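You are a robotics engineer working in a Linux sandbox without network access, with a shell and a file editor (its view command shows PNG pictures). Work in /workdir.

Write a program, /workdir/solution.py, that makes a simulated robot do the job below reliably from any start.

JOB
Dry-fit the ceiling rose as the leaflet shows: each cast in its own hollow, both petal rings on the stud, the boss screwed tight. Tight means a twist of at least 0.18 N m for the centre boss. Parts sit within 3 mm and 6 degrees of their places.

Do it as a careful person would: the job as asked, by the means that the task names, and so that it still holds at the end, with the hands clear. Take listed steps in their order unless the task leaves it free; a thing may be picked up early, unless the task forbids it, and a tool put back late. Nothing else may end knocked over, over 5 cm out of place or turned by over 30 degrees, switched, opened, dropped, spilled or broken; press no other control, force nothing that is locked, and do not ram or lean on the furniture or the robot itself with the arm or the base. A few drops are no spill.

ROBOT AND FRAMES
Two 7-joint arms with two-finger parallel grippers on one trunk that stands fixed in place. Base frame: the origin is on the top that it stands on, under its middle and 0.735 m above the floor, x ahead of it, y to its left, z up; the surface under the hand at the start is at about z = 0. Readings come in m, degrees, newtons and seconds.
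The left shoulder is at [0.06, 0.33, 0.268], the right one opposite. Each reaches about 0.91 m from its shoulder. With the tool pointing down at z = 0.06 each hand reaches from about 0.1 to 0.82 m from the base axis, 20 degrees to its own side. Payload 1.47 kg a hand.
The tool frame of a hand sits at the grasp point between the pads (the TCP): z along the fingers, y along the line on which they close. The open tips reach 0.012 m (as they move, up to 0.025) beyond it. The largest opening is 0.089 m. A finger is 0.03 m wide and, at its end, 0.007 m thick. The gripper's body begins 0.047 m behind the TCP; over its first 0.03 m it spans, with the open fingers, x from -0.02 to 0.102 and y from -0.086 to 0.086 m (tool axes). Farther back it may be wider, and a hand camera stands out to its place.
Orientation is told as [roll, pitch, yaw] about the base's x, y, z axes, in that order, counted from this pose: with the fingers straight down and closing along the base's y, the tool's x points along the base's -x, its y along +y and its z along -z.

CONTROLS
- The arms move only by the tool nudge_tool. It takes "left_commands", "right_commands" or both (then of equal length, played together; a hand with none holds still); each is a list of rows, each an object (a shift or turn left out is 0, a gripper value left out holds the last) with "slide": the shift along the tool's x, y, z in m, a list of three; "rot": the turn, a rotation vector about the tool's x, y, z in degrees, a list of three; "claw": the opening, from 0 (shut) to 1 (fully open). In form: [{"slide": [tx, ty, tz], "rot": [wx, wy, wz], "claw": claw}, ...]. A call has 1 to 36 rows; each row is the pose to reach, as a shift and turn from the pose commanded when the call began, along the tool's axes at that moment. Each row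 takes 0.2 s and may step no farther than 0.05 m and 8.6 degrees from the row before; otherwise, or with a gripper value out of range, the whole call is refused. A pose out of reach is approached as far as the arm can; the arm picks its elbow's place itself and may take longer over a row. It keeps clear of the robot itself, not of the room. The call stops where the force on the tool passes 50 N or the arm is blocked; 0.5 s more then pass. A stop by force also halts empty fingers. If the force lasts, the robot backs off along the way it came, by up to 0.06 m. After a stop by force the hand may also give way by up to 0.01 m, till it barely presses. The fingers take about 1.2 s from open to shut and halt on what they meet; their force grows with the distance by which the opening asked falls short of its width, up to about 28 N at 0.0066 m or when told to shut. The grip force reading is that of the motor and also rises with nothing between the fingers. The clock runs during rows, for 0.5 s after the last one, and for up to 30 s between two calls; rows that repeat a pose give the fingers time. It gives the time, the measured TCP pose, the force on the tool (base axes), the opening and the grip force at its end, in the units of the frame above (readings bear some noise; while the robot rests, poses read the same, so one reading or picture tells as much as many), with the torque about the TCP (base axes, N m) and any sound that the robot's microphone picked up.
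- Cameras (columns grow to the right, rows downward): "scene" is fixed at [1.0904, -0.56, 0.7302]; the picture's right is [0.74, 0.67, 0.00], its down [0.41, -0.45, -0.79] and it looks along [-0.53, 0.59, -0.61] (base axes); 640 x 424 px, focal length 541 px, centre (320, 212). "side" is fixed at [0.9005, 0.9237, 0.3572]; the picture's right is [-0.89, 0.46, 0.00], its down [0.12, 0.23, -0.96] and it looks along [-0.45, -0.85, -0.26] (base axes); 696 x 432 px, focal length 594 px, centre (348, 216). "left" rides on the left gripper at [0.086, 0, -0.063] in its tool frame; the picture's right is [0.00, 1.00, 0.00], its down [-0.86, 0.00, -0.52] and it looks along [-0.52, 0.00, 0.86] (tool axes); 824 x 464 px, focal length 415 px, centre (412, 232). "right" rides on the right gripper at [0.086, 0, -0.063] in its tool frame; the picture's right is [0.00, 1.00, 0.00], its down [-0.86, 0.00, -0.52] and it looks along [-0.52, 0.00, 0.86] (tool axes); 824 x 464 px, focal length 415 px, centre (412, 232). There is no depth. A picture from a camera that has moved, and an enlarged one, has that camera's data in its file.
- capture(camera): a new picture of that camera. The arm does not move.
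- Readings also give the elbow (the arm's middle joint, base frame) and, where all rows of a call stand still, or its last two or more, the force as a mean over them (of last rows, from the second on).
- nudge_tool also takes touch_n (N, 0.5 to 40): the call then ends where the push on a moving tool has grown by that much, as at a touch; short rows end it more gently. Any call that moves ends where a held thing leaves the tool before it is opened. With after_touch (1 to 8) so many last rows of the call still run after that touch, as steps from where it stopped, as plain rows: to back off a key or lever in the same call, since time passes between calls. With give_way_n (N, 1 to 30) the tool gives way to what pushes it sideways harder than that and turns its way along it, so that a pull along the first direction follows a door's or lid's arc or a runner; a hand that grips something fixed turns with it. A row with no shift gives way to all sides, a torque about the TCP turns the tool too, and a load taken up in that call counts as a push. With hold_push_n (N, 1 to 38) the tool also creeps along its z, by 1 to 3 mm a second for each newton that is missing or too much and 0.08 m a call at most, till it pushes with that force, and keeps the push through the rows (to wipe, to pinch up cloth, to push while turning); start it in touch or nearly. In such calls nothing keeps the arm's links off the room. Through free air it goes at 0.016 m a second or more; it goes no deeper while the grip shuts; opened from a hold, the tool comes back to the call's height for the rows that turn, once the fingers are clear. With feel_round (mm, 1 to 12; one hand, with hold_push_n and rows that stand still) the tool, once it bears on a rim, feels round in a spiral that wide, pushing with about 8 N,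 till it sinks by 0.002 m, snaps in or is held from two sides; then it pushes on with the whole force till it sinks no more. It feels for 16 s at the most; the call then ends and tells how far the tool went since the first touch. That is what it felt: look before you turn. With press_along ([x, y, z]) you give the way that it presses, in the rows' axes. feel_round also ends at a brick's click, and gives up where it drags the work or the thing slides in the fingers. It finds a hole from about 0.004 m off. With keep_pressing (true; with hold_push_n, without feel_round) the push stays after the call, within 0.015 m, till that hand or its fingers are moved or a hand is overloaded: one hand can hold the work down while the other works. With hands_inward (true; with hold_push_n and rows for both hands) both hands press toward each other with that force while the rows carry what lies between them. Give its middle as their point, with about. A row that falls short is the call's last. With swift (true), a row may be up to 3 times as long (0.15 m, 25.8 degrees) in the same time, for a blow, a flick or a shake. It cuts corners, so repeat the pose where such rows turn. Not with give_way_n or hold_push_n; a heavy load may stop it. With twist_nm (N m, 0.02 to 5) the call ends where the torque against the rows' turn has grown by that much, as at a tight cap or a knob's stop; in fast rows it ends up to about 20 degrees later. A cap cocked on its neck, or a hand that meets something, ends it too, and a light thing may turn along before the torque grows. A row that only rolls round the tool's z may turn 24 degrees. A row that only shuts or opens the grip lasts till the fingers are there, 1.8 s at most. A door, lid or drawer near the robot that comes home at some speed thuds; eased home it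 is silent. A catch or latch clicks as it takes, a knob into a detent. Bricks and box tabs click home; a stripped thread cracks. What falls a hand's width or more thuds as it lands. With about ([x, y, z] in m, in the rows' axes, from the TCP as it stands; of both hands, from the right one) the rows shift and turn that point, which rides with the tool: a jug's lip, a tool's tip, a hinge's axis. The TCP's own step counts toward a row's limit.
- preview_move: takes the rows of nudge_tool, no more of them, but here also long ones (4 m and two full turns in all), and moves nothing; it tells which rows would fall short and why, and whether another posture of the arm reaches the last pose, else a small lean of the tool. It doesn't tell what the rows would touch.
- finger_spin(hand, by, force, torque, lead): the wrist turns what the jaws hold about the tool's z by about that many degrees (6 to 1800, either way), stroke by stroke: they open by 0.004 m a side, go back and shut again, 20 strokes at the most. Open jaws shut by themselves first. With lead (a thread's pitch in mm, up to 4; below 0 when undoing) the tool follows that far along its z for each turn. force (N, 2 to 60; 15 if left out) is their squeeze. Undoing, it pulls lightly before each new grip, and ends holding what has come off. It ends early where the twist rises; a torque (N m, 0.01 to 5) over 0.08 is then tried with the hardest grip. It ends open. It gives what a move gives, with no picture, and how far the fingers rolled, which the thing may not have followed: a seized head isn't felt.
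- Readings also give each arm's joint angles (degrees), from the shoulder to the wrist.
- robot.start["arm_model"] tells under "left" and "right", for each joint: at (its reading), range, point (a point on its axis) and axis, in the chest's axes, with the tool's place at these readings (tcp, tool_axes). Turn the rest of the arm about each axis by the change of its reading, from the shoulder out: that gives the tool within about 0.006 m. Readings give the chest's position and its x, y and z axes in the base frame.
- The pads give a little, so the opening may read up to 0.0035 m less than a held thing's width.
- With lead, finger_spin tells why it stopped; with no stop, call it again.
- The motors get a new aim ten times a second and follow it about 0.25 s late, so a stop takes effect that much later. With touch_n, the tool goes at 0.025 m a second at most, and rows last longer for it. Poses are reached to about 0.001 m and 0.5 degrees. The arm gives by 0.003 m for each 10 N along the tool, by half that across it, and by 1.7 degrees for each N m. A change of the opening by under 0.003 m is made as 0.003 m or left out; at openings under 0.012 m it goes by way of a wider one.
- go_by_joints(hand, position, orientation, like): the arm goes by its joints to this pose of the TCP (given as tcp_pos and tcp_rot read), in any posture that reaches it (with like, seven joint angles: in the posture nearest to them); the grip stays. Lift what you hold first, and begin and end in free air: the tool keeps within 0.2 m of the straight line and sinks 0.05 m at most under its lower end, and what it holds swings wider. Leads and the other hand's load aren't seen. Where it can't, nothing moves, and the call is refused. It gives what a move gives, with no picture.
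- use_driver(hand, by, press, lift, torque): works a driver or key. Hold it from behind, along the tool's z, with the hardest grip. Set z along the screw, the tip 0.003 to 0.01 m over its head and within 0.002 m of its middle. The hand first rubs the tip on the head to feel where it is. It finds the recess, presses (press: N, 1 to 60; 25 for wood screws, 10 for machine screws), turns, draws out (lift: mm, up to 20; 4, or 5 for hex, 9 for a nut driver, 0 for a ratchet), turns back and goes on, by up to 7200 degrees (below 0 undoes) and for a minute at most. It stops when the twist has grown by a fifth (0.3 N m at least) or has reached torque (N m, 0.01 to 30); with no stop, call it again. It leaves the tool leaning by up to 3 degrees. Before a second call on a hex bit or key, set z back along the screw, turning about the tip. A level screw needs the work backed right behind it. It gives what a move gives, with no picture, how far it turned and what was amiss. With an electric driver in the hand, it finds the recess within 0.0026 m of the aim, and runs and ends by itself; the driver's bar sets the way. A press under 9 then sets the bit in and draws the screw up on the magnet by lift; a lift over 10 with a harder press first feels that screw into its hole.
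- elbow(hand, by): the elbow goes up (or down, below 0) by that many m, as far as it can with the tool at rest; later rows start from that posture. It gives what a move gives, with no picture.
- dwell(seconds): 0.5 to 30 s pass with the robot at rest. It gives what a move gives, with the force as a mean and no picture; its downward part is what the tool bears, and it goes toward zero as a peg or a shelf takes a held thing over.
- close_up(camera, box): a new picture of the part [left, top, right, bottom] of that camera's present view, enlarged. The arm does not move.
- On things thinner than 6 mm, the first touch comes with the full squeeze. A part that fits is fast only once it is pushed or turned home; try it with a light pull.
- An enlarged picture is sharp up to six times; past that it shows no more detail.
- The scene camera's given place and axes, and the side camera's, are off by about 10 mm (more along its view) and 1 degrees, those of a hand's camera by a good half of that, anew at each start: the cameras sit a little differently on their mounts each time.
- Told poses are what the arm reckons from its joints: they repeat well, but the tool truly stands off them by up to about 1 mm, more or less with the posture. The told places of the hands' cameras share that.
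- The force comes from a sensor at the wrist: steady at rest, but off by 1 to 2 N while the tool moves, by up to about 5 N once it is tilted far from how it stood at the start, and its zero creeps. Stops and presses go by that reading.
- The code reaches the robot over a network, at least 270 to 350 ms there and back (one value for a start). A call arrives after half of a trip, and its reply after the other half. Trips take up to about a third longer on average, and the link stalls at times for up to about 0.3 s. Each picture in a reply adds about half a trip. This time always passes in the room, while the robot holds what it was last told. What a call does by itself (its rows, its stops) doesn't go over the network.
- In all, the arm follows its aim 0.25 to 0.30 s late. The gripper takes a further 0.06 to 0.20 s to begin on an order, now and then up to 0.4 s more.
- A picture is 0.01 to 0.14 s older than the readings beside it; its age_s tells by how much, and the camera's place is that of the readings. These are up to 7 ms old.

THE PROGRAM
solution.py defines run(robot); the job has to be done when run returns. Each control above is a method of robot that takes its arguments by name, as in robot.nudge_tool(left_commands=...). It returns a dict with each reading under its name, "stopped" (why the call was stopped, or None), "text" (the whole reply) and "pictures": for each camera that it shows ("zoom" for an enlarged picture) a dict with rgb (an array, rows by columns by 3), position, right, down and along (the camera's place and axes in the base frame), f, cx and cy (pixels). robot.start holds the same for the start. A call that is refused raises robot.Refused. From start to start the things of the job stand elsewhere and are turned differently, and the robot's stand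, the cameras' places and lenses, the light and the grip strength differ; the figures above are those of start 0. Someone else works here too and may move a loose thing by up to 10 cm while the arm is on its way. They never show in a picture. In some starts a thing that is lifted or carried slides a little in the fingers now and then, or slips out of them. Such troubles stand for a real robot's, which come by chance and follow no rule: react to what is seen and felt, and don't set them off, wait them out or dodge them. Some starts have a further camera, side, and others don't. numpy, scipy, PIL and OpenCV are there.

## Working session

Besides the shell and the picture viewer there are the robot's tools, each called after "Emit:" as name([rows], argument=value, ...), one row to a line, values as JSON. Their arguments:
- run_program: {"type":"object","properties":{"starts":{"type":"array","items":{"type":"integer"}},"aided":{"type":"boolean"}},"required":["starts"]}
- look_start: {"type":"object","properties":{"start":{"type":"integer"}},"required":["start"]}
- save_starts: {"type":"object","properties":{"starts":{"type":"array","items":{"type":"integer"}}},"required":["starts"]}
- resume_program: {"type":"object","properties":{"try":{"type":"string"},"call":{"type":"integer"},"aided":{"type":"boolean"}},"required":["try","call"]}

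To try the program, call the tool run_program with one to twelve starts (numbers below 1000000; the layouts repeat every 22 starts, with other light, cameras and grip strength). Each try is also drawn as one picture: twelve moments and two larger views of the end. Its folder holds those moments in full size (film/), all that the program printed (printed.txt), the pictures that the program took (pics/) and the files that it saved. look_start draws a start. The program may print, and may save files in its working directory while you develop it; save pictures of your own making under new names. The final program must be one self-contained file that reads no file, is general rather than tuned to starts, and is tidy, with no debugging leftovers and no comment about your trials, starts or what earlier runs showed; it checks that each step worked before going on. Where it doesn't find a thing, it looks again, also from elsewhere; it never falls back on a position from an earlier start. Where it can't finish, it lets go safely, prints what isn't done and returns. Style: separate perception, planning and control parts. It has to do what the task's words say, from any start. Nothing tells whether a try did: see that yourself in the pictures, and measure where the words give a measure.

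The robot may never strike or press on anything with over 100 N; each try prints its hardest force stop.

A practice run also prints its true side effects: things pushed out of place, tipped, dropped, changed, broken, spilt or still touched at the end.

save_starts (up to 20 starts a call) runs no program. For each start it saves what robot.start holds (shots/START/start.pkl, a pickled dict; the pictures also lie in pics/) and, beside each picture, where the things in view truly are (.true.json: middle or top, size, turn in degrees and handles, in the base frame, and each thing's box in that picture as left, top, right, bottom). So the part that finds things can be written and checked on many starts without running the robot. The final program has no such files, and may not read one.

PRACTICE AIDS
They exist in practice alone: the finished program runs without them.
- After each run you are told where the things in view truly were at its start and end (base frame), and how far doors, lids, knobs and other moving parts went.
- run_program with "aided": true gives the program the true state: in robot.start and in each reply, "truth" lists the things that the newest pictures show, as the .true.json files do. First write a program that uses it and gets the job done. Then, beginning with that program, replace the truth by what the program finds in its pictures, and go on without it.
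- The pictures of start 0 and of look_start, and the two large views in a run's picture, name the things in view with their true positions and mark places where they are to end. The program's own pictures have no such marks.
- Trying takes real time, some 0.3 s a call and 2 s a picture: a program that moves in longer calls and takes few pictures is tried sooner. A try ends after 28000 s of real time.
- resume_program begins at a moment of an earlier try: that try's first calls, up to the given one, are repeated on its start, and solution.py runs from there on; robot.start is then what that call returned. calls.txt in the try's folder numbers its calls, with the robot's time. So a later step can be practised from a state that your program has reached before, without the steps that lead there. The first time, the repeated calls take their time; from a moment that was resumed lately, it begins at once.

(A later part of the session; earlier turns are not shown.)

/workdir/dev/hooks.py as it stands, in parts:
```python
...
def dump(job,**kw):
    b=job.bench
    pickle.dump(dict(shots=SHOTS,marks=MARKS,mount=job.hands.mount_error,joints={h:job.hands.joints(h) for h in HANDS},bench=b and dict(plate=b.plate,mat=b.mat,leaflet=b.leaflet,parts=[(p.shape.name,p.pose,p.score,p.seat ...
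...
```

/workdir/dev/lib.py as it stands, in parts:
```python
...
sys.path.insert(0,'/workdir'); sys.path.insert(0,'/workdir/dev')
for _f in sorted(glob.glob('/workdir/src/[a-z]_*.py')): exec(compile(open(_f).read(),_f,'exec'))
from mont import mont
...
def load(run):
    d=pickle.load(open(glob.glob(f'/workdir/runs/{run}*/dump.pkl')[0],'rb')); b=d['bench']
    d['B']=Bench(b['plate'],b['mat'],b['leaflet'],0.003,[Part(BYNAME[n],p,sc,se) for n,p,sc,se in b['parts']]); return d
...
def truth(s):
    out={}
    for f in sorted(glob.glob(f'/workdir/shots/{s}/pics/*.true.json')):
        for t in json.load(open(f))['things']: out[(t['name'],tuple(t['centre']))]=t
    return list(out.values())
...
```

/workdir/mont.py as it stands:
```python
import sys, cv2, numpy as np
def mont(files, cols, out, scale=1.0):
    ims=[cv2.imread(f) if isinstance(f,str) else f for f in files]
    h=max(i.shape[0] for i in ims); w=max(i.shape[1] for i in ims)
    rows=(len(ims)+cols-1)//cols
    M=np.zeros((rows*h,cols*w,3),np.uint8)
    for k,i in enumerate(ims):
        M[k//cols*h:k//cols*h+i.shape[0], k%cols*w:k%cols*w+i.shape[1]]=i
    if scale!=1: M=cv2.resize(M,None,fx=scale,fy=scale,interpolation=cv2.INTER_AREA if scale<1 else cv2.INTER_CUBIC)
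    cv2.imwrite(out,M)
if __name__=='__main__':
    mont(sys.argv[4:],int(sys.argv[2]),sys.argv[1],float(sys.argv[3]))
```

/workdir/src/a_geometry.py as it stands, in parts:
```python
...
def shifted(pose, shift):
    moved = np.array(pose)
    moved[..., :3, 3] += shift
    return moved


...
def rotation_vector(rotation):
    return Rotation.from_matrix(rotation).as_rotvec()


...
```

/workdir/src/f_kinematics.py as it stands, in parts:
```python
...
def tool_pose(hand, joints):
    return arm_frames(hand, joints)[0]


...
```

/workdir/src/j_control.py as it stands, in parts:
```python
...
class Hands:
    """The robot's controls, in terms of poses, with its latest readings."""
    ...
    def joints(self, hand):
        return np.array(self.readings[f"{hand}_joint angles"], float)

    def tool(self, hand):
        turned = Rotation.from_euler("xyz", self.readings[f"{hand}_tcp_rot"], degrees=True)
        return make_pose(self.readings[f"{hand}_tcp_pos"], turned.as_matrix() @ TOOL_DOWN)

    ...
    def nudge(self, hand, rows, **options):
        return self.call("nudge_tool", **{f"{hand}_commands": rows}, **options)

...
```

```bash
cd /workdir; awk '/CHECK 44/,/CHECK 143/' runs/014_start14/log.txt | grep -A7 'HOVER' | cut -c1-250; grep -m2 TEXT runs/014_start14/log.txt | cut -c1-900
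```

```text
[  81] HOVER plate [ 0.  -0.2 -0.4  0.3  0.1 -0. ] held [ 0.6 -0.   0.  -0.2 -0.2 -0.5] 0.76
[  82]    #56 nudge l 1.8s [34, 25, 2, 114, -1, 42, -54] [0.49, 0.0206, 0.0594] op 0.042 27.9 F [-0.2, 0.0, -0.4] {'left_commands': (2, [-0.0016, 0.0001, 0.0276], None)} 
[  83]    #57 nudge l 1.1s [34, 24, 2, 114, -1, 42, -54] [0.49, 0.0204, 0.0607] op 0.042 27.5 F [-0.1, 0.2, -0.4] {'left_commands': (1, [0.0006, 0.0001, -0.0007], None)} 
[  83]    #58 nudge l 1.1s [34, 25, 2, 114, -1, 42, -54] [0.4898, 0.019, 0.0603] op 0.042 26.6 F [-0.2, 0.1, -0.4] {'left_commands': (1, [0.0004, 0.0001, 0.0006], None)} 
[  85]    #59 nudge l 3.1s [34, 26, 2, 114, -1, 41, -54] [0.4901, 0.0192, 0.0534] op 0.042 27.4 F [0.1, 0.1, 0.5] {'left_commands': (12, [0.0, -0.0, 0.011], None), 'touch_n': 4} stopped in row 11 (left hand): the force on the tool changed by as much 
[  85] DOWN short 1.3 lateral [ 0.2382 -0.7787]
[  86]    #60 nudge l 1.3s [34, 26, 2, 114, -1, 41, -54] [0.4901, 0.0192, 0.0533] op 0.0504 0.0 F [0.0, 0.2, 0.2] {'left_commands': (1, 0, np.float64(0.5636978579481399))} 
[  87]    #61 nudge l 1.8s [34, 18, 2, 112, -1, 50, -54] [0.4899, 0.0193, 0.1229] op 0.0504 0.0 F [0.0, 0.1, 0.0] {'left_commands': (4, [0.0, 0.0, -0.07], None)} 
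--
[ 100] HOVER plate [-0.  -0.3 -0.4  0.1  0.1  0. ] held [ 0.3  0.3  0.  -0.  -0.1 -0.5] 0.74
[ 101]    #73 nudge l 1.8s [47, 24, 1, 115, -1, 41, 48] [0.412, -0.059, 0.0596] op 0.042 27.3 F [0.0, 0.1, -0.2] {'left_commands': (2, [-0.0005, -0.0008, 0.0284], None)} 
[ 102]    #74 nudge l 1.1s [47, 24, 1, 115, -1, 41, 48] [0.4109, -0.0595, 0.0595] op 0.042 26.9 F [0.1, 0.0, -0.3] {'left_commands': (1, [-0.0004, 0.0009, -0.0003], None)} 
[ 103]    #75 nudge l 1.1s [47, 24, 1, 116, -1, 41, 49] [0.4117, -0.0602, 0.0604] op 0.042 27.5 F [0.0, 0.2, -0.4] {'left_commands': (1, [0.0007, 0.0004, -0.0004], None)} 
[ 105]    #76 nudge l 3.0s [47, 25, 1, 115, -1, 40, 48] [0.4122, -0.0604, 0.0535] op 0.042 26.7 F [0.0, 0.3, 0.5] {'left_commands': (12, [-0.0001, 0.0, 0.011], None), 'touch_n': 4} stopped in row 11 (left hand): the force on the tool changed by as mu
[ 105] DOWN short 1.6 lateral [ 0.6385 -0.4729]
[ 106]    #77 nudge l 1.5s [47, 25, 1, 116, -1, 40, 48] [0.4122, -0.0604, 0.0535] op 0.0504 0.1 F [-0.1, 0.0, 0.1] {'left_commands': (1, 0, np.float64(0.5636978579481399))} 
[ 107]    #78 nudge l 1.7s [47, 17, 1, 113, -1, 50, 48] [0.4113, -0.0602, 0.1236] op 0.0504 0.0 F [0.2, 0.1, -0.3] {'left_commands': (4, [0.0, 0.0, -0.07], None)} 
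--
[ 120] HOVER plate [ 0.1 -0.3 -0.5  0.  -0.   0. ] held [ 0.9 -0.   0.1 -0.1  0.3 -0.5] 0.67
[ 121]    #90 nudge l 1.9s [48, 43, -2, 84, 2, 53, 136] [0.4906, -0.1392, 0.0582] op 0.042 27.3 F [0.1, 0.1, -0.2] {'left_commands': (2, [-0.0019, 0.0005, 0.0286], None)} 
[ 122]    #91 nudge l 1.1s [49, 43, -2, 84, 1, 53, 136] [0.4898, -0.1401, 0.0606] op 0.042 26.7 F [-0.1, 0.1, -0.1] {'left_commands': (1, [-0.0006, -0.0004, -0.0013], None)} 
[ 122]    #92 nudge l 1.1s [48, 43, -2, 83, 2, 54, 136] [0.4906, -0.1392, 0.0585] op 0.042 26.7 F [0.1, -0.1, -0.3] {'left_commands': (1, [0.0004, 0.0004, 0.0011], None)} 
[ 124]    #93 nudge l 1.8s [48, 44, -2, 83, 2, 54, 136] [0.4908, -0.1391, 0.0578] op 0.042 27.7 F [-0.5, 0.7, 0.7] {'left_commands': (12, [0.0, 0.0001, 0.011], None), 'touch_n': 4} stopped in row 5 (left hand): the force on the tool changed by as muc
[ 124] DOWN short 6.3 lateral [0.6228 0.6383]
[ 141]    #94 nudge l 15.5s [49, 41, -2, 88, 3, 50, 137] [0.4821, -0.1327, 0.0525] op 0.042 27.2 F [2.3, -7.6, 6.8] {'left_commands': (2, 0, None), 'hold_push_n': 8, 'feel_round': 4, 'press_along': [0.0017453283658983082, 0.008726522207103671, 0.9999
[ 141]       TEXT time: 192.4 | left_tcp_pos: [0.4821, -0.1327, 0.0525] | left_tcp_rot: [0.1, -1.1, -89.0] | left_force: [2.3, -7.6, 6.8] | left_mean force: [0.35, -0.29, 7.28] | left_wrist_torque: [-0.13, 0.02, -0.07] | left_opening: 0.042 | left_gr
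--
[ 159] HOVER plate [-6.9  4.  -0.6  0.  -0.  -0.9] held [ 0.9 -0.2  0.1  0.2  0.5  0.2] 0.64
[ 160]    #111 nudge l 1.8s [48, 41, 0, 88, 1, 51, 137] [0.4814, -0.133, 0.0594] op 0.042 27.3 F [0.0, 0.0, -0.3] {'left_commands': (2, [0.0043, -0.0082, 0.0281], None)} 
[ 161]    #112 nudge l 1.1s [48, 41, 0, 87, 0, 51, 137] [0.4822, -0.1336, 0.0595] op 0.042 26.7 F [-0.7, 1.8, 2.0] {'left_commands': (1, [-0.0005, 0.0007, 0.0002], None)} 
[ 162]    #113 nudge l 1.1s [48, 41, 0, 87, 0, 51, 137] [0.4822, -0.1336, 0.0595] op 0.042 27.1 F [0.1, 0.4, 0.5] {'left_commands': (1, [0.0001, -0.0001, 0.0002], None)} 
[ 164]    #114 nudge l 1.7s [48, 41, 0, 87, 0, 51, 137] [0.4822, -0.1331, 0.0588] op 0.042 26.9 F [-0.6, 0.8, 0.7] {'left_commands': (11, [0.0001, -0.0001, 0.011], None), 'touch_n': 4} stopped in row 4 (left hand): the force on the tool changed by as
[ 164] DOWN short 7.5 lateral [0.1194 0.3838]
[ 167]    #115 nudge l 3.1s [48, 41, 0, 88, 0, 51, 137] [0.4816, -0.1319, 0.0536] op 0.042 27.5 F [-0.1, 0.1, 1.1] {'left_commands': (2, 0, None), 'hold_push_n': 8, 'feel_round': 4, 'press_along': [0.006981260297961552, -0.006981090169572634, 0.99995
[ 167]       TEXT time: 223.7 | left_tcp_pos: [0.4816, -0.1319, 0.0536] | left_tcp_rot: [0.3, -0.4, -90.7] | left_force: [-0.1, 0.1, 1.1] | left_mean force: [-1.79, 2.21, 5.46] | left_wrist_torque: [-0.01, -0.06, 0.01] | left_opening: 0.042 | left_gr
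--
[ 184] HOVER plate [-7.   4.  -0.3 -0.  -0.  -0.9] held [ 0.8 -0.4  0.1 -0.1  0.2 -0.1] 0.69
[ 185]    #132 nudge l 1.8s [48, 41, 0, 86, 0, 52, 137] [0.4816, -0.1346, 0.0606] op 0.042 27.4 F [-0.2, 0.3, -0.1] {'left_commands': (2, [0.0031, -0.0081, 0.0272], None)} 
[ 186]    #133 nudge l 1.1s [48, 41, 0, 86, 1, 53, 136] [0.4825, -0.1343, 0.0602] op 0.042 27.2 F [-0.2, 2.0, 0.9] {'left_commands': (1, [0.0002, 0.0006, 0.0002], None)} 
[ 187]    #134 nudge l 1.1s [48, 41, 0, 87, 0, 52, 137] [0.4823, -0.1345, 0.0604] op 0.042 27.1 F [-0.2, 0.0, 0.2] {'left_commands': (1, [-0.0001, -0.0002, -0.0002], None)} 
[ 189]    #135 nudge l 1.6s [48, 41, 0, 87, 0, 52, 137] [0.4822, -0.134, 0.0599] op 0.042 27.3 F [-0.6, 1.0, 0.4] {'left_commands': (12, [0.0001, -0.0001, 0.011], None), 'touch_n': 4} stopped in row 4 (left hand): the force on the tool changed by as 
[ 189] DOWN short 7.5 lateral [-0.0519  0.3706]
[ 201]    #136 nudge l 9.7s [47, 40, 0, 89, 1, 50, 135] [0.4826, -0.1281, 0.0552] op 0.042 27.6 F [4.4, 0.7, -0.5] {'left_commands': (2, 0, None), 'hold_push_n': 8, 'feel_round': 4, 'press_along': [0.00523596383141958, -0.005235892058122897, 0.999972
[ 201]       TEXT time: 260.9 | left_tcp_pos: [0.4826, -0.1281, 0.0552] | left_tcp_rot: [-0.1, -1.0, -91.4] | left_force: [4.4, 0.7, -0.5] | left_mean force: [-0.56, 0.4, 7.09] | left_wrist_torque: [0.03, -0.17, -0.02] | left_opening: 0.042 | left_gr
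[ 141]       TEXT time: 192.4 | left_tcp_pos: [0.4821, -0.1327, 0.0525] | left_tcp_rot: [0.1, -1.1, -89.0] | left_force: [2.3, -7.6, 6.8] | left_mean force: [0.35, -0.29, 7.28] | left_wrist_torque: [-0.13, 0.02, -0.07] | left_opening: 0.042 | left_grip_force: 27.2 | left_joint angles: [49.1, 41.1, -2.1, 88.1, 2.6, 50.0, 136.9] | left_elbow: [0.2138, 0.156, 0.4539] | right_tcp_pos: [0.3596, -0.4694, 0.4383] | right_tcp_rot: [0.0, 0.0, 155.2] | right_force: [-0.1, -0.1, 0.2] | right_mean force: [-0.05, -0.2, -0.05]
[ 167]       TEXT time: 223.7 | left_tcp_pos: [0.4816, -0.1319, 0.0536] | left_tcp_rot: [0.3, -0.4, -90.7] | left_force: [-0.1, 0.1, 1.1] | left_mean force: [-1.79, 2.21, 5.46] | left_wrist_torque: [-0.01, -0.06, 0.01] | left_opening: 0.042 | left_grip_force: 27.5 | left_joint angles: [47.9, 41.1, -0.3, 87.8, 0.3, 50.6, 136.8] | left_elbow: [0.216, 0.1581, 0.455] | right_tcp_pos: [0.3596, -0.4695, 0.4383] | right_tcp_rot: [0.0, 0.0, 155.1] | right_force: [0.1, -0.2, -0.1] | right_mean force: [-0.06, -0.18, -0.08]
```

```bash
cd /workdir; cp solution.py dev/stub_main.py; cat > solution.py <<'EOF'
import glob
for _f in sorted(glob.glob('/workdir/src/[a-z]_*.py')): exec(compile(open(_f).read(),_f,'exec'))
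np.set_printoptions(precision=2,suppress=True,linewidth=200)
def run(robot):
    H=Hands(robot); h='left'
    for q in ([34,22,2,113,-1,45,-53],[49,40,-2,82,1,57,137]):
        q=np.array(q,float); q[1]-=6; q[5]+=6
        if q[0]>40: H.go('right',np.array([-24,-24,0,106,0,99,0.]))
        H.go(h,q); C=tool_pose(h,q)
        def rep(t): print('%-34s'%t,'err',(H.tool(h)[:3,3]-C[:3,3])*1000,'rot',np.degrees(rotation_vector(H.tool(h)[:3,:3]@C[:3,:3].T)),'q',H.joints(h))
        rep('go')
        def mv(d,n,hold=0,**kw):
            nonlocal C
            s=C[:3,:3].T@np.array(d)*MM
            rows=[{'slide':(s*min(1,(k+1)/n)).tolist()} for k in range(n+hold)]
            H.nudge(h,rows,**kw); C=shifted(C,np.array(d)*MM); rep(f'{d} n{n} hold{hold} {kw or ""}')
        mv([0,0,0],1); mv([0,0,0],1,10)
        mv([0,0,-20],2); mv([0,0,0],1); mv([0,0,0],1,10)
        mv([0,0,20],2); mv([0,0,-20],2,6); mv([0,0,20],2,6); mv([0,0,-20],20); mv([0,0,20],20)
        mv([0,0,-10],10); mv([0,0,-3],3); mv([0,0,-3],3); mv([0,0,-3],3,touch_n=3); mv([0,0,19],2)
        for d in ([1,0,0],[1,0,0],[-1,0,0],[-1,0,0],[0,1,0],[0,1,0],[0,-1,0],[0,-1,0],[.3,0,0],[.3,0,0],[.3,0,0],[-.3,0,0],[-.3,0,0],[-.3,0,0],[0,.3,0],[0,.3,0],[0,.3,0],[0,-.3,0],[0,-.3,0],[0,-.3,0]): mv(d,1)
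        for d in ([1,0,0],[-1,0,0],[0,1,0],[0,-1,0]): mv(d,5,3)
        print()
EOF
```

```text
(no output)
```

Emit:
run_program(starts=[14])

```text
start 14: the program crashed; ended at 0 s after 1 calls; force stops 0; side effects: none; picture: runs/015_start14/film.png
truly, at the start (base frame, m): broad leaf cast middle [0.6, 0.165, 0.019], turned -177.0 degrees; slim leaf cast middle [0.6, 0.302, 0.019], turned 177.0 degrees; flower cast middle [0.642, -0.493, 0.019], turned 105.0 degrees; beaded border cast middle [0.615, -0.334, 0.019], turned -178.0 degrees; broad leaf cast middle [0.6, 0.24, 0.019], turned 176.0 degrees; slim leaf cast middle [0.679, 0.235, 0.019], turned -78.0 degrees; flower cast middle [0.416, -0.457, 0.019], turned 138.0 degrees; beaded border cast middle [0.547, -0.335, 0.019], turned 179.0 degrees; broad leaf cast middle [0.49, 0.165, 0.019], turned 178.0 degrees; slim leaf cast middle [0.5, 0.302, 0.019], turned -176.0 degrees; flower cast middle [0.575, -0.457, 0.019], turned -171.0 degrees; beaded border cast middle [0.479, -0.335, 0.019], turned -179.0 degrees; broad leaf cast middle [0.49, 0.24, 0.019], turned -175.0 degrees; slim leaf cast middle [0.311, 0.397, 0.011], turned -149.0 degrees; flower cast middle [0.347, -0.485, 0.019], turned 114.0 degrees; beaded border cast middle [0.339, -0.349, 0.019], turned 93.0 degrees
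truly, at the end (base frame, m): broad leaf cast middle [0.6, 0.165, 0.019], turned -177.0 degrees; slim leaf cast middle [0.6, 0.302, 0.019], turned 177.0 degrees; flower cast middle [0.642, -0.493, 0.019], turned 105.0 degrees; beaded border cast middle [0.615, -0.334, 0.019], turned -178.0 degrees; broad leaf cast middle [0.6, 0.24, 0.019], turned 176.0 degrees; slim leaf cast middle [0.679, 0.235, 0.019], turned -78.0 degrees; flower cast middle [0.416, -0.457, 0.019], turned 138.0 degrees; beaded border cast middle [0.547, -0.335, 0.019], turned 179.0 degrees; broad leaf cast middle [0.49, 0.165, 0.019], turned 178.0 degrees; slim leaf cast middle [0.5, 0.302, 0.019], turned -176.0 degrees; flower cast middle [0.575, -0.457, 0.019], turned -171.0 degrees; beaded border cast middle [0.479, -0.335, 0.019], turned -179.0 degrees; broad leaf cast middle [0.49, 0.24, 0.019], turned -175.0 degrees; slim leaf cast middle [0.311, 0.397, 0.011], turned -149.0 degrees; flower cast middle [0.347, -0.485, 0.019], turned 114.0 degrees; beaded border cast middle [0.339, -0.349, 0.019], turned 93.0 degrees
Traceback (most recent call last):
  File "solution.py", line 9, in run
    H.go(h,q); C=tool_pose(h,q)
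    ~~~~^^^^^
  File "/workdir/src/j_control.py", line 53, in go
    return self.call("go_by_joints", hand=hand, position=tool[:3, 3].tolist(),
           ~~~~~~~~~^^^^^^^^^^^^^^^^^^^^^^^^^^^^^^^^^^^^^^^^^^^^^^^^^^^^^^^^^^
  File "/workdir/src/j_control.py", line 37, in call
    raise Hitch(f"{control} was refused: {refusal}") from None
<run_path>.Hitch: go_by_joints was refused: it found no way there; nothing moved
```

```bash
cd /workdir; cat runs/015_start14/printed.txt
```

```text
Traceback (most recent call last):
  File "solution.py", line 9, in run
    H.go(h,q); C=tool_pose(h,q)
    ~~~~^^^^^
  File "/workdir/src/j_control.py", line 53, in go
    return self.call("go_by_joints", hand=hand, position=tool[:3, 3].tolist(),
           ~~~~~~~~~^^^^^^^^^^^^^^^^^^^^^^^^^^^^^^^^^^^^^^^^^^^^^^^^^^^^^^^^^^
  File "/workdir/src/j_control.py", line 37, in call
    raise Hitch(f"{control} was refused: {refusal}") from None
<run_path>.Hitch: go_by_joints was refused: it found no way there; nothing moved
```

```bash
cd /workdir; sed -i "s/        if q\[0\]>40: H.go('right'/        if q[0]<40: H.go('right',np.array([10,0,0,100,0,80,-70.])); H.go('right'/" solution.py
```

```text
(no output)
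```

Emit:
run_program(starts=[14], aided=true)

```text
start 14: the program ran to its end; ended at 148 s after 82 calls; force stops 0; side effects: none; picture: runs/016_start14/film.png
truly, at the start (base frame, m): broad leaf cast middle [0.6, 0.165, 0.019], turned -177.0 degrees; slim leaf cast middle [0.6, 0.302, 0.019], turned 177.0 degrees; flower cast middle [0.642, -0.493, 0.019], turned 105.0 degrees; beaded border cast middle [0.615, -0.334, 0.019], turned -178.0 degrees; broad leaf cast middle [0.6, 0.24, 0.019], turned 176.0 degrees; slim leaf cast middle [0.679, 0.235, 0.019], turned -78.0 degrees; flower cast middle [0.416, -0.457, 0.019], turned 138.0 degrees; beaded border cast middle [0.547, -0.335, 0.019], turned 179.0 degrees; broad leaf cast middle [0.49, 0.165, 0.019], turned 178.0 degrees; slim leaf cast middle [0.5, 0.302, 0.019], turned -176.0 degrees; flower cast middle [0.575, -0.457, 0.019], turned -171.0 degrees; beaded border cast middle [0.479, -0.335, 0.019], turned -179.0 degrees; broad leaf cast middle [0.49, 0.24, 0.019], turned -175.0 degrees; slim leaf cast middle [0.311, 0.397, 0.011], turned -149.0 degrees; flower cast middle [0.347, -0.485, 0.019], turned 114.0 degrees; beaded border cast middle [0.339, -0.349, 0.019], turned 93.0 degrees
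truly, at the end (base frame, m): broad leaf cast middle [0.6, 0.165, 0.019], turned -177.0 degrees; slim leaf cast middle [0.6, 0.302, 0.019], turned 177.0 degrees; flower cast middle [0.642, -0.493, 0.019], turned 105.0 degrees; beaded border cast middle [0.615, -0.334, 0.019], turned -178.0 degrees; broad leaf cast middle [0.6, 0.24, 0.019], turned 176.0 degrees; slim leaf cast middle [0.679, 0.235, 0.019], turned -78.0 degrees; flower cast middle [0.416, -0.457, 0.019], turned 138.0 degrees; beaded border cast middle [0.547, -0.335, 0.019], turned 179.0 degrees; broad leaf cast middle [0.49, 0.165, 0.019], turned 178.0 degrees; slim leaf cast middle [0.5, 0.302, 0.019], turned -176.0 degrees; flower cast middle [0.575, -0.457, 0.019], turned -171.0 degrees; beaded border cast middle [0.479, -0.335, 0.019], turned -179.0 degrees; broad leaf cast middle [0.49, 0.24, 0.019], turned -175.0 degrees; slim leaf cast middle [0.311, 0.397, 0.011], turned -149.0 degrees; flower cast middle [0.347, -0.485, 0.019], turned 114.0 degrees; beaded border cast middle [0.339, -0.349, 0.019], turned 93.0 degrees
] q [ 49.4  34.1  -2.5  81.9   1.1  63.1 137. ]
[0, 1, 0] n1 hold0                 err [ 0.43  0.23 -0.15] rot [ 0.2  -0.04  0.11] q [ 49.3  33.8  -2.5  82.3   1.2  63.  136.9]
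[0, -1, 0] n1 hold0                err [ 0.33 -0.47 -0.25] rot [ 0.2  -0.04  0.11] q [ 49.4  34.1  -2.5  81.9   1.1  63.1 137. ]
[0, -1, 0] n1 hold0                err [ 0.33  0.63 -0.15] rot [ 0.2  -0.04  0.11] q [ 49.4  34.1  -2.5  81.9   1.1  63.1 137. ]
[0.3, 0, 0] n1 hold0               err [ 0.03  0.63 -0.25] rot [ 0.2  -0.04  0.11] q [ 49.4  34.1  -2.5  81.9   1.1  63.1 137. ]
[0.3, 0, 0] n1 hold0               err [ 0.23 -0.17 -0.25] rot [ 0.2  -0.04  0.11] q [ 49.4  34.3  -2.5  81.5   1.2  63.2 137. ]
[0.3, 0, 0] n1 hold0               err [-0.07 -0.07 -0.25] rot [ 0.2  -0.04  0.11] q [ 49.4  34.3  -2.5  81.6   1.2  63.2 137. ]
[-0.3, 0, 0] n1 hold0              err [ 0.23 -0.07 -0.25] rot [ 0.2  -0.04  0.11] q [ 49.4  34.3  -2.5  81.6   1.2  63.2 137. ]
[-0.3, 0, 0] n1 hold0              err [ 0.53 -0.07 -0.25] rot [ 0.2  -0.04  0.11] q [ 49.4  34.3  -2.5  81.6   1.2  63.2 137. ]
[-0.3, 0, 0] n1 hold0              err [ 0.83 -0.07 -0.25] rot [ 0.2  -0.04  0.11] q [ 49.4  34.3  -2.5  81.6   1.2  63.2 137. ]
[0, 0.3, 0] n1 hold0               err [ 0.33  0.03 -0.35] rot [ 0.2  -0.04  0.11] q [ 49.4  34.1  -2.5  81.9   1.1  63.1 137. ]
[0, 0.3, 0] n1 hold0               err [ 0.33 -0.27 -0.35] rot [ 0.2  -0.04  0.11] q [ 49.4  34.1  -2.5  81.9   1.1  63.1 137. ]
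[0, 0.3, 0] n1 hold0               err [ 0.33 -0.57 -0.35] rot [ 0.2  -0.04  0.11] q [ 49.4  34.1  -2.5  81.9   1.1  63.1 137. ]
[0, -0.3, 0] n1 hold0              err [ 0.33 -0.27 -0.35] rot [ 0.2  -0.04  0.11] q [ 49.4  34.1  -2.5  81.9   1.1  63.1 137. ]
[0, -0.3, 0] n1 hold0              err [ 0.33  0.03 -0.35] rot [ 0.2  -0.04  0.11] q [ 49.4  34.1  -2.5  81.9   1.1  63.1 137. ]
[0, -0.3, 0] n1 hold0              err [ 0.33  0.33 -0.35] rot [ 0.2  -0.04  0.11] q [ 49.4  34.1  -2.5  81.9   1.1  63.1 137. ]
[1, 0, 0] n5 hold3                 err [-0.27 -0.27 -0.25] rot [ 0.2  -0.04  0.11] q [ 49.4  34.3  -2.5  81.6   1.2  63.2 137. ]
[-1, 0, 0] n5 hold3                err [ 0.83 -0.27 -0.25] rot [ 0.2  -0.04  0.11] q [ 49.4  34.3  -2.5  81.6   1.2  63.2 137. ]
[0, 1, 0] n5 hold3                 err [ 0.23 -0.57 -0.45] rot [ 0.2  -0.04  0.11] q [ 49.4  34.1  -2.5  81.9   1.2  63.1 137. ]
[0, -1, 0] n5 hold3                err [ 0.23  0.43 -0.45] rot [ 0.2  -0.04  0.11] q [ 49.4  34.1  -2.5  81.9   1.2  63.1 137. ]
```

```bash
cd /workdir; cat runs/016_start14/printed.txt
```

```text
go                                 err [-0.57 -0.06  0.21] rot [0.02 0.25 0.05] q [ 30.7  16.1   5.5 112.8  -2.1  51.4 -52.2]
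[0, 0, 0] n1 hold0                 err [-0.37  0.24  0.41] rot [0.02 0.25 0.15] q [ 30.7  16.1   5.5 112.8  -2.1  51.4 -52.1]
[0, 0, 0] n1 hold10                err [-0.37  0.14  0.41] rot [0.02 0.25 0.15] q [ 30.7  16.1   5.5 112.8  -2.1  51.4 -52.1]
[0, 0, -20] n2 hold0               err [-0.17 -0.36 -0.09] rot [0.02 0.25 0.15] q [ 30.7  18.1   5.5 113.7  -2.4  48.5 -51.9]
[0, 0, 0] n1 hold0                 err [-0.17 -0.26  0.11] rot [0.02 0.25 0.15] q [ 30.7  18.    5.5 113.8  -2.4  48.5 -51.9]
[0, 0, 0] n1 hold10                err [-0.17 -0.36  0.11] rot [0.02 0.25 0.15] q [ 30.7  18.    5.5 113.8  -2.4  48.5 -51.9]
[0, 0, 20] n2 hold0                err [-0.17  0.04 -0.39] rot [0.02 0.25 0.15] q [ 30.5  16.2   5.7 112.7  -2.2  51.4 -52.1]
[0, 0, -20] n2 hold6               err [ 0.53 -0.16  0.61] rot [0.02 0.25 0.15] q [ 33.7  18.    2.3 113.7  -1.1  48.6 -52.9]
[0, 0, 20] n2 hold6                err [-0.17  0.24 -0.29] rot [0.02 0.25 0.15] q [ 33.5  16.2   2.4 112.7  -1.   51.3 -52.9]
[0, 0, -20] n20 hold0              err [-0.77  0.04  0.01] rot [0.02 0.25 0.15] q [ 33.5  17.9   2.5 113.9  -1.2  48.4 -52.7]
[0, 0, 20] n20 hold0               err [-0.17  0.34  0.31] rot [0.02 0.25 0.15] q [ 33.3  16.1   2.7 112.7  -1.1  51.4 -52.9]
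[0, 0, -10] n10 hold0              err [ 0.43 -0.06 -0.29] rot [0.02 0.25 0.15] q [ 33.3  17.1   2.7 113.2  -1.2  49.9 -52.8]
[0, 0, -3] n3 hold0                err [ 0.53 -0.06 -0.09] rot [0.02 0.25 0.15] q [ 33.3  17.4   2.7 113.4  -1.2  49.5 -52.8]
[0, 0, -3] n3 hold0                err [ 0.43 -0.16 -0.49] rot [0.02 0.25 0.15] q [ 33.2  17.7   2.8 113.5  -1.3  49.  -52.8]
[0, 0, -3] n3 hold0 {'touch_n': 3} err [0.23 0.34 0.11] rot [0.02 0.25 0.15] q [ 33.2  17.9   2.8 113.7  -1.3  48.7 -52.7]
[0, 0, 19] n2 hold0                err [-0.07  0.14  0.01] rot [0.02 0.25 0.15] q [ 33.1  16.2   2.9 112.7  -1.2  51.4 -52.8]
[1, 0, 0] n1 hold0                 err [0.53 0.14 0.31] rot [0.02 0.25 0.15] q [ 33.   16.4   2.9 112.4  -1.2  51.5 -52.9]
[1, 0, 0] n1 hold0                 err [-0.67  0.14  0.31] rot [0.02 0.25 0.15] q [ 33.   16.3   2.9 112.4  -1.2  51.5 -52.9]
[-1, 0, 0] n1 hold0                err [0.33 0.14 0.31] rot [0.02 0.25 0.15] q [ 33.   16.3   2.9 112.4  -1.2  51.5 -52.9]
[-1, 0, 0] n1 hold0                err [-0.27  0.04  0.31] rot [0.02 0.25 0.05] q [ 33.1  16.1   3.  112.7  -1.2  51.4 -52.8]
[0, 1, 0] n1 hold0                 err [0.03 0.64 0.31] rot [0.02 0.25 0.15] q [ 33.   16.    2.9 112.9  -1.2  51.3 -52.9]
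[0, 1, 0] n1 hold0                 err [ 0.03 -0.46  0.31] rot [0.02 0.25 0.15] q [ 33.   16.    2.9 112.9  -1.2  51.4 -52.9]
[0, -1, 0] n1 hold0                err [0.03 0.54 0.31] rot [0.02 0.25 0.15] q [ 33.   16.    2.9 112.9  -1.2  51.4 -52.9]
[0, -1, 0] n1 hold0                err [-0.17 -0.16  0.21] rot [0.02 0.25 0.05] q [ 33.1  16.1   3.  112.7  -1.2  51.4 -52.8]
[0.3, 0, 0] n1 hold0               err [-0.37  0.04  0.21] rot [0.02 0.25 0.15] q [ 33.1  16.1   3.  112.7  -1.2  51.4 -52.8]
[0.3, 0, 0] n1 hold0               err [-0.67  0.04  0.21] rot [0.02 0.25 0.15] q [ 33.1  16.1   3.  112.7  -1.2  51.4 -52.8]
[0.3, 0, 0] n1 hold0               err [0.43 0.14 0.11] rot [0.02 0.25 0.15] q [ 33.   16.4   2.9 112.4  -1.2  51.5 -52.9]
[-0.3, 0, 0] n1 hold0              err [0.63 0.14 0.11] rot [0.02 0.25 0.15] q [ 33.   16.3   2.9 112.4  -1.2  51.5 -52.9]
[-0.3, 0, 0] n1 hold0              err [-0.57  0.04  0.21] rot [0.02 0.25 0.05] q [ 33.1  16.1   3.  112.8  -1.2  51.4 -52.8]
[-0.3, 0, 0] n1 hold0              err [-0.17  0.14  0.31] rot [0.02 0.25 0.15] q [ 33.   16.1   3.  112.7  -1.2  51.4 -52.8]
[0, 0.3, 0] n1 hold0               err [-0.17 -0.16  0.31] rot [0.02 0.25 0.15] q [ 33.   16.1   3.  112.7  -1.2  51.4 -52.8]
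[0, 0.3, 0] n1 hold0               err [-0.17 -0.46  0.21] rot [0.02 0.25 0.15] q [ 33.   16.1   3.  112.7  -1.2  51.4 -52.8]
[0, 0.3, 0] n1 hold0               err [0.03 0.74 0.01] rot [0.02 0.25 0.15] q [ 32.9  16.    2.9 112.9  -1.2  51.3 -52.9]
[0, -0.3, 0] n1 hold0              err [ 0.53  0.14 -0.19] rot [0.02 0.25 0.15] q [ 33.   16.2   3.  112.7  -1.2  51.4 -52.9]
[0, -0.3, 0] n1 hold0              err [-0.27 -0.06  0.01] rot [0.02 0.25 0.05] q [ 33.   16.1   3.  112.8  -1.2  51.4 -52.8]
[0, -0.3, 0] n1 hold0              err [-0.17  0.34  0.01] rot [0.02 0.25 0.15] q [ 33.   16.1   3.  112.7  -1.2  51.4 -52.8]
[1, 0, 0] n5 hold3                 err [ 0.23  0.04 -0.19] rot [0.02 0.25 0.15] q [ 33.   16.4   3.  112.5  -1.2  51.4 -52.9]
[-1, 0, 0] n5 hold3                err [-0.27 -0.06 -0.09] rot [0.02 0.25 0.15] q [ 33.   16.2   3.  112.8  -1.2  51.3 -52.8]
[0, 1, 0] n5 hold3                 err [ 0.43 -0.36 -0.39] rot [0.02 0.25 0.15] q [ 32.9  16.2   3.  112.7  -1.2  51.4 -52.9]
[0, -1, 0] n5 hold3                err [-0.27  0.14 -0.29] rot [0.02 0.25 0.15] q [ 33.   16.2   3.  112.8  -1.2  51.3 -52.8]

go                                 err [ 0.03  0.23 -0.25] rot [ 0.2  -0.14 -0.29] q [ 50.9  34.1  -4.5  82.    2.4  63.1 136. ]
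[0, 0, 0] n1 hold0                 err [ 0.03  0.13 -0.15] rot [ 0.1  -0.14 -0.29] q [ 50.9  34.1  -4.4  82.    2.4  63.1 135.9]
[0, 0, 0] n1 hold10                err [ 0.03  0.13 -0.15] rot [ 0.1  -0.14 -0.29] q [ 50.9  34.1  -4.4  82.    2.4  63.1 135.9]
[0, 0, -20] n2 hold0               err [-0.27  0.33 -0.05] rot [ 0.2  -0.04 -0.29] q [ 50.8  35.2  -4.4  83.6   2.5  60.4 135.9]
[0, 0, 0] n1 hold0                 err [-0.17  0.43  0.15] rot [ 0.1  -0.14 -0.29] q [ 50.9  35.1  -4.4  83.6   2.5  60.4 135.9]
[0, 0, 0] n1 hold10                err [-0.17  0.43  0.15] rot [ 0.1  -0.14 -0.29] q [ 50.9  35.1  -4.4  83.6   2.5  60.4 135.9]
[0, 0, 20] n2 hold0                err [-0.17  0.13  0.35] rot [ 0.1  -0.14 -0.29] q [ 50.9  34.1  -4.5  81.9   2.4  63.1 135.9]
[0, 0, -20] n2 hold6               err [-0.27 -0.27  0.05] rot [ 0.2  -0.04  0.11] q [ 49.3  35.2  -2.3  83.4   1.1  60.5 137.2]
[0, 0, 20] n2 hold6                err [0.03 0.03 0.05] rot [ 0.2  -0.04  0.11] q [ 49.3  34.1  -2.4  81.8   1.1  63.2 137.1]
[0, 0, -20] n20 hold0              err [ 0.13 -0.47  0.05] rot [ 0.2  -0.04  0.11] q [ 49.3  35.2  -2.4  83.3   1.1  60.5 137.1]
[0, 0, 20] n20 hold0               err [-0.07  0.03  0.05] rot [ 0.1  -0.04  0.11] q [ 49.4  34.1  -2.4  81.9   1.1  63.1 137.1]
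[0, 0, -10] n10 hold0              err [-0.37  0.03 -0.25] rot [ 0.2  -0.04  0.11] q [ 49.4  34.6  -2.4  82.7   1.1  61.8 137.1]
[0, 0, -3] n3 hold0                err [-0.07 -0.07 -0.45] rot [ 0.2  -0.04  0.11] q [ 49.4  34.8  -2.4  82.9   1.1  61.3 137.1]
[0, 0, -3] n3 hold0                err [ 0.13 -0.27  0.45] rot [ 0.2  -0.04  0.11] q [ 49.4  35.   -2.4  83.    1.1  61.1 137.1]
[0, 0, -3] n3 hold0 {'touch_n': 3} err [-0.07 -0.37  0.15] rot [ 0.2  -0.04  0.11] q [ 49.4  35.2  -2.4  83.2   1.2  60.7 137.1]
[0, 0, 19] n2 hold0                err [-0.17  0.03  0.15] rot [ 0.1  -0.14  0.11] q [ 49.4  34.   -2.5  81.9   1.1  63.1 137.1]
[1, 0, 0] n1 hold0                 err [ 0.23 -0.37  0.05] rot [ 0.2  -0.04  0.11] q [ 49.3  34.3  -2.5  81.5   1.2  63.3 137. ]
[1, 0, 0] n1 hold0                 err [ 0.53 -0.07 -0.05] rot [ 0.2  -0.04  0.11] q [ 49.3  34.5  -2.5  81.2   1.2  63.4 136.9]
[-1, 0, 0] n1 hold0                err [ 0.03 -0.27 -0.15] rot [ 0.2  -0.04  0.11] q [ 49.4  34.3  -2.5  81.6   1.1  63.2 137. ]
[-1, 0, 0] n1 hold0                err [-0.37 -0.07 -0.15] rot [ 0.2  -0.04  0.11] q [ 49.4  34.   -2.5  81.9   1.1  63.1 137.1]
[0, 1, 0] n1 hold0                 err [ 0.33 -0.47 -0.15] rot [ 0.2  -0.04  0.11] q [ 49.4  34.1  -2.5  81.9   1.1  63.1 137. ]
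[0, 1, 0] n1 hold0                 err [ 0.43  0.23 -0.15] rot [ 0.2  -0.04  0.11] q [ 49.3  33.8  -2.5  82.3   1.2  63.  136.9]
[0, -1, 0] n1 hold0                err [ 0.33 -0.47 -0.25] rot [ 0.2  -0.04  0.11] q [ 49.4  34.1  -2.5  81.9   1.1  63.1 137. ]
[0, -1, 0] n1 hold0                err [ 0.33  0.63 -0.15] rot [ 0.2  -0.04  0.11] q [ 49.4  34.1  -2.5  81.9   1.1  63.1 137. ]
[0.3, 0, 0] n1 hold0               err [ 0.03  0.63 -0.25] rot [ 0.2  -0.04  0.11] q [ 49.4  34.1  -2.5  81.9   1.1  63.1 137. ]
[0.3, 0, 0] n1 hold0               err [ 0.23 -0.17 -0.25] rot [ 0.2  -0.04  0.11] q [ 49.4  34.3  -2.5  81.5   1.2  63.2 137. ]
[0.3, 0, 0] n1 hold0               err [-0.07 -0.07 -0.25] rot [ 0.2  -0.04  0.11] q [ 49.4  34.3  -2.5  81.6   1.2  63.2 137. ]
[-0.3, 0, 0] n1 hold0              err [ 0.23 -0.07 -0.25] rot [ 0.2  -0.04  0.11] q [ 49.4  34.3  -2.5  81.6   1.2  63.2 137. ]
[-0.3, 0, 0] n1 hold0              err [ 0.53 -0.07 -0.25] rot [ 0.2  -0.04  0.11] q [ 49.4  34.3  -2.5  81.6   1.2  63.2 137. ]
[-0.3, 0, 0] n1 hold0              err [ 0.83 -0.07 -0.25] rot [ 0.2  -0.04  0.11] q [ 49.4  34.3  -2.5  81.6   1.2  63.2 137. ]
[0, 0.3, 0] n1 hold0               err [ 0.33  0.03 -0.35] rot [ 0.2  -0.04  0.11] q [ 49.4  34.1  -2.5  81.9   1.1  63.1 137. ]
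[0, 0.3, 0] n1 hold0               err [ 0.33 -0.27 -0.35] rot [ 0.2  -0.04  0.11] q [ 49.4  34.1  -2.5  81.9   1.1  63.1 137. ]
[0, 0.3, 0] n1 hold0               err [ 0.33 -0.57 -0.35] rot [ 0.2  -0.04  0.11] q [ 49.4  34.1  -2.5  81.9   1.1  63.1 137. ]
[0, -0.3, 0] n1 hold0              err [ 0.33 -0.27 -0.35] rot [ 0.2  -0.04  0.11] q [ 49.4  34.1  -2.5  81.9   1.1  63.1 137. ]
[0, -0.3, 0] n1 hold0              err [ 0.33  0.03 -0.35] rot [ 0.2  -0.04  0.11] q [ 49.4  34.1  -2.5  81.9   1.1  63.1 137. ]
[0, -0.3, 0] n1 hold0              err [ 0.33  0.33 -0.35] rot [ 0.2  -0.04  0.11] q [ 49.4  34.1  -2.5  81.9   1.1  63.1 137. ]
[1, 0, 0] n5 hold3                 err [-0.27 -0.27 -0.25] rot [ 0.2  -0.04  0.11] q [ 49.4  34.3  -2.5  81.6   1.2  63.2 137. ]
[-1, 0, 0] n5 hold3                err [ 0.83 -0.27 -0.25] rot [ 0.2  -0.04  0.11] q [ 49.4  34.3  -2.5  81.6   1.2  63.2 137. ]
[0, 1, 0] n5 hold3                 err [ 0.23 -0.57 -0.45] rot [ 0.2  -0.04  0.11] q [ 49.4  34.1  -2.5  81.9   1.2  63.1 137. ]
[0, -1, 0] n5 hold3                err [ 0.23  0.43 -0.45] rot [ 0.2  -0.04  0.11] q [ 49.4  34.1  -2.5  81.9   1.2  63.1 137. ]
```

```bash
cd /workdir; cat > dev/t16.py <<'EOF'
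exec(open('/workdir/dev/lib.py').read())
from collections import Counter
for s in range(24):
    c=Counter((t['name'][:4],tuple(t['foot_top_z']),t['centre'][2]) for t in truth(s) if t['tilt']==0)
    print(s,' '.join(f"{k[0]}:{k[1][0]*1000:.0f}/{k[2]*1000:.0f}/{k[1][1]*1000:.0f}x{n}" for k,n in sorted(c.items())))
EOF
python dev/t16.py; grep -c . runs/014_start14/log.txt; python - <<'EOF'
import pickle
d=pickle.load(open('/workdir/runs/014_start14/dump.pkl','rb'))
T=[s['truth'] for s in d['shots'] if s.get('truth')]
print({t['name'] for x in T for t in x}); print([t for t in T[-1]][:4])
EOF
```

```text
0 bead:9/19/29x4 broa:9/19/30x4 flow:9/19/28x3 slim:9/19/30x3
1 bead:9/19/29x4 broa:9/19/30x4 flow:9/19/28x4 slim:9/19/30x3
2 bead:9/19/29x4 broa:9/19/30x4 flow:9/19/28x4 slim:9/19/30x4
3 bead:9/19/29x4 broa:9/19/30x4 flow:9/19/28x3 slim:9/19/30x3
4 bead:9/19/29x4 broa:9/19/30x4 flow:9/19/28x4 slim:9/19/30x4
5 bead:9/19/29x4 broa:9/19/30x4 flow:9/19/28x3 slim:9/19/30x4
6 bead:9/19/29x4 broa:9/19/30x4 flow:9/19/28x4 slim:9/19/30x3
7 bead:9/19/29x4 broa:9/19/30x4 flow:9/19/28x3 slim:9/19/30x4
8 bead:9/19/29x4 broa:9/19/30x4 flow:9/19/28x4 slim:9/19/30x2
9 bead:9/19/29x3 broa:9/19/30x4 flow:9/19/28x3 slim:9/19/30x4
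10 bead:9/19/29x4 broa:9/19/30x4 flow:9/19/28x2 slim:9/19/30x2
11 bead:9/19/29x3 broa:9/19/30x4 flow:9/19/28x4 slim:9/19/30x3
12 bead:9/19/29x4 broa:9/19/30x4 flow:9/19/28x4 slim:9/19/30x3
13 bead:9/19/29x4 broa:9/19/30x4 flow:9/19/28x4 slim:9/19/30x4
14 bead:9/19/29x4 broa:9/19/30x4 flow:9/19/28x4 slim:0/11/21x1 slim:9/19/30x3
15 bead:9/19/29x4 broa:9/19/30x4 flow:9/19/28x4 slim:9/19/30x4
16 bead:9/19/29x4 broa:9/19/30x4 flow:9/19/28x4 slim:9/19/30x4
17 bead:9/19/29x4 broa:9/19/30x4 flow:9/19/28x4 slim:9/19/30x3
18 bead:9/19/29x4 broa:9/19/30x4 flow:9/19/28x3 slim:9/19/30x4
19 bead:9/19/29x4 broa:9/19/30x4 flow:9/19/28x4 slim:9/19/30x3
20 bead:9/19/29x4 broa:9/19/30x4 flow:9/19/28x4 slim:9/19/30x4
21 bead:9/19/29x4 broa:9/19/30x4 flow:9/19/28x2 slim:9/19/30x4
22 bead:9/19/29x4 broa:9/19/30x4 flow:9/19/28x3 slim:9/19/30x3
23 bead:9/19/29x4 broa:9/19/30x4 flow:9/19/28x4 slim:9/19/30x3
477
{'slim leaf cast', 'flower cast', 'broad leaf cast', 'beaded border cast'}
[{'name': 'broad leaf cast', 'centre': [0.412, -0.042, 0.031], 'size': [0.074, 0.042, 0.021], 'yaw': 179.0, 'tilt': 0, 'foot_top_z': [0.021, 0.042]}, {'name': 'slim leaf cast', 'centre': [0.6, 0.302, 0.019], 'size': [0.052, 0.021, 0.021], 'yaw': 177.0, 'tilt': 0, 'foot_top_z': [0.009, 0.03]}, {'name': 'flower cast', 'centre': [0.642, -0.493, 0.019], 'size': [0.03, 0.03, 0.019], 'yaw': 105.0, 'tilt': 0, 'foot_top_z': [0.009, 0.028]}, {'name': 'beaded border cast', 'centre': [0.615, -0.334, 0.019], 'size': [0.036, 0.153, 0.02], 'yaw': -178.0, 'tilt': 0, 'foot_top_z': [0.009, 0.029]}]
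```

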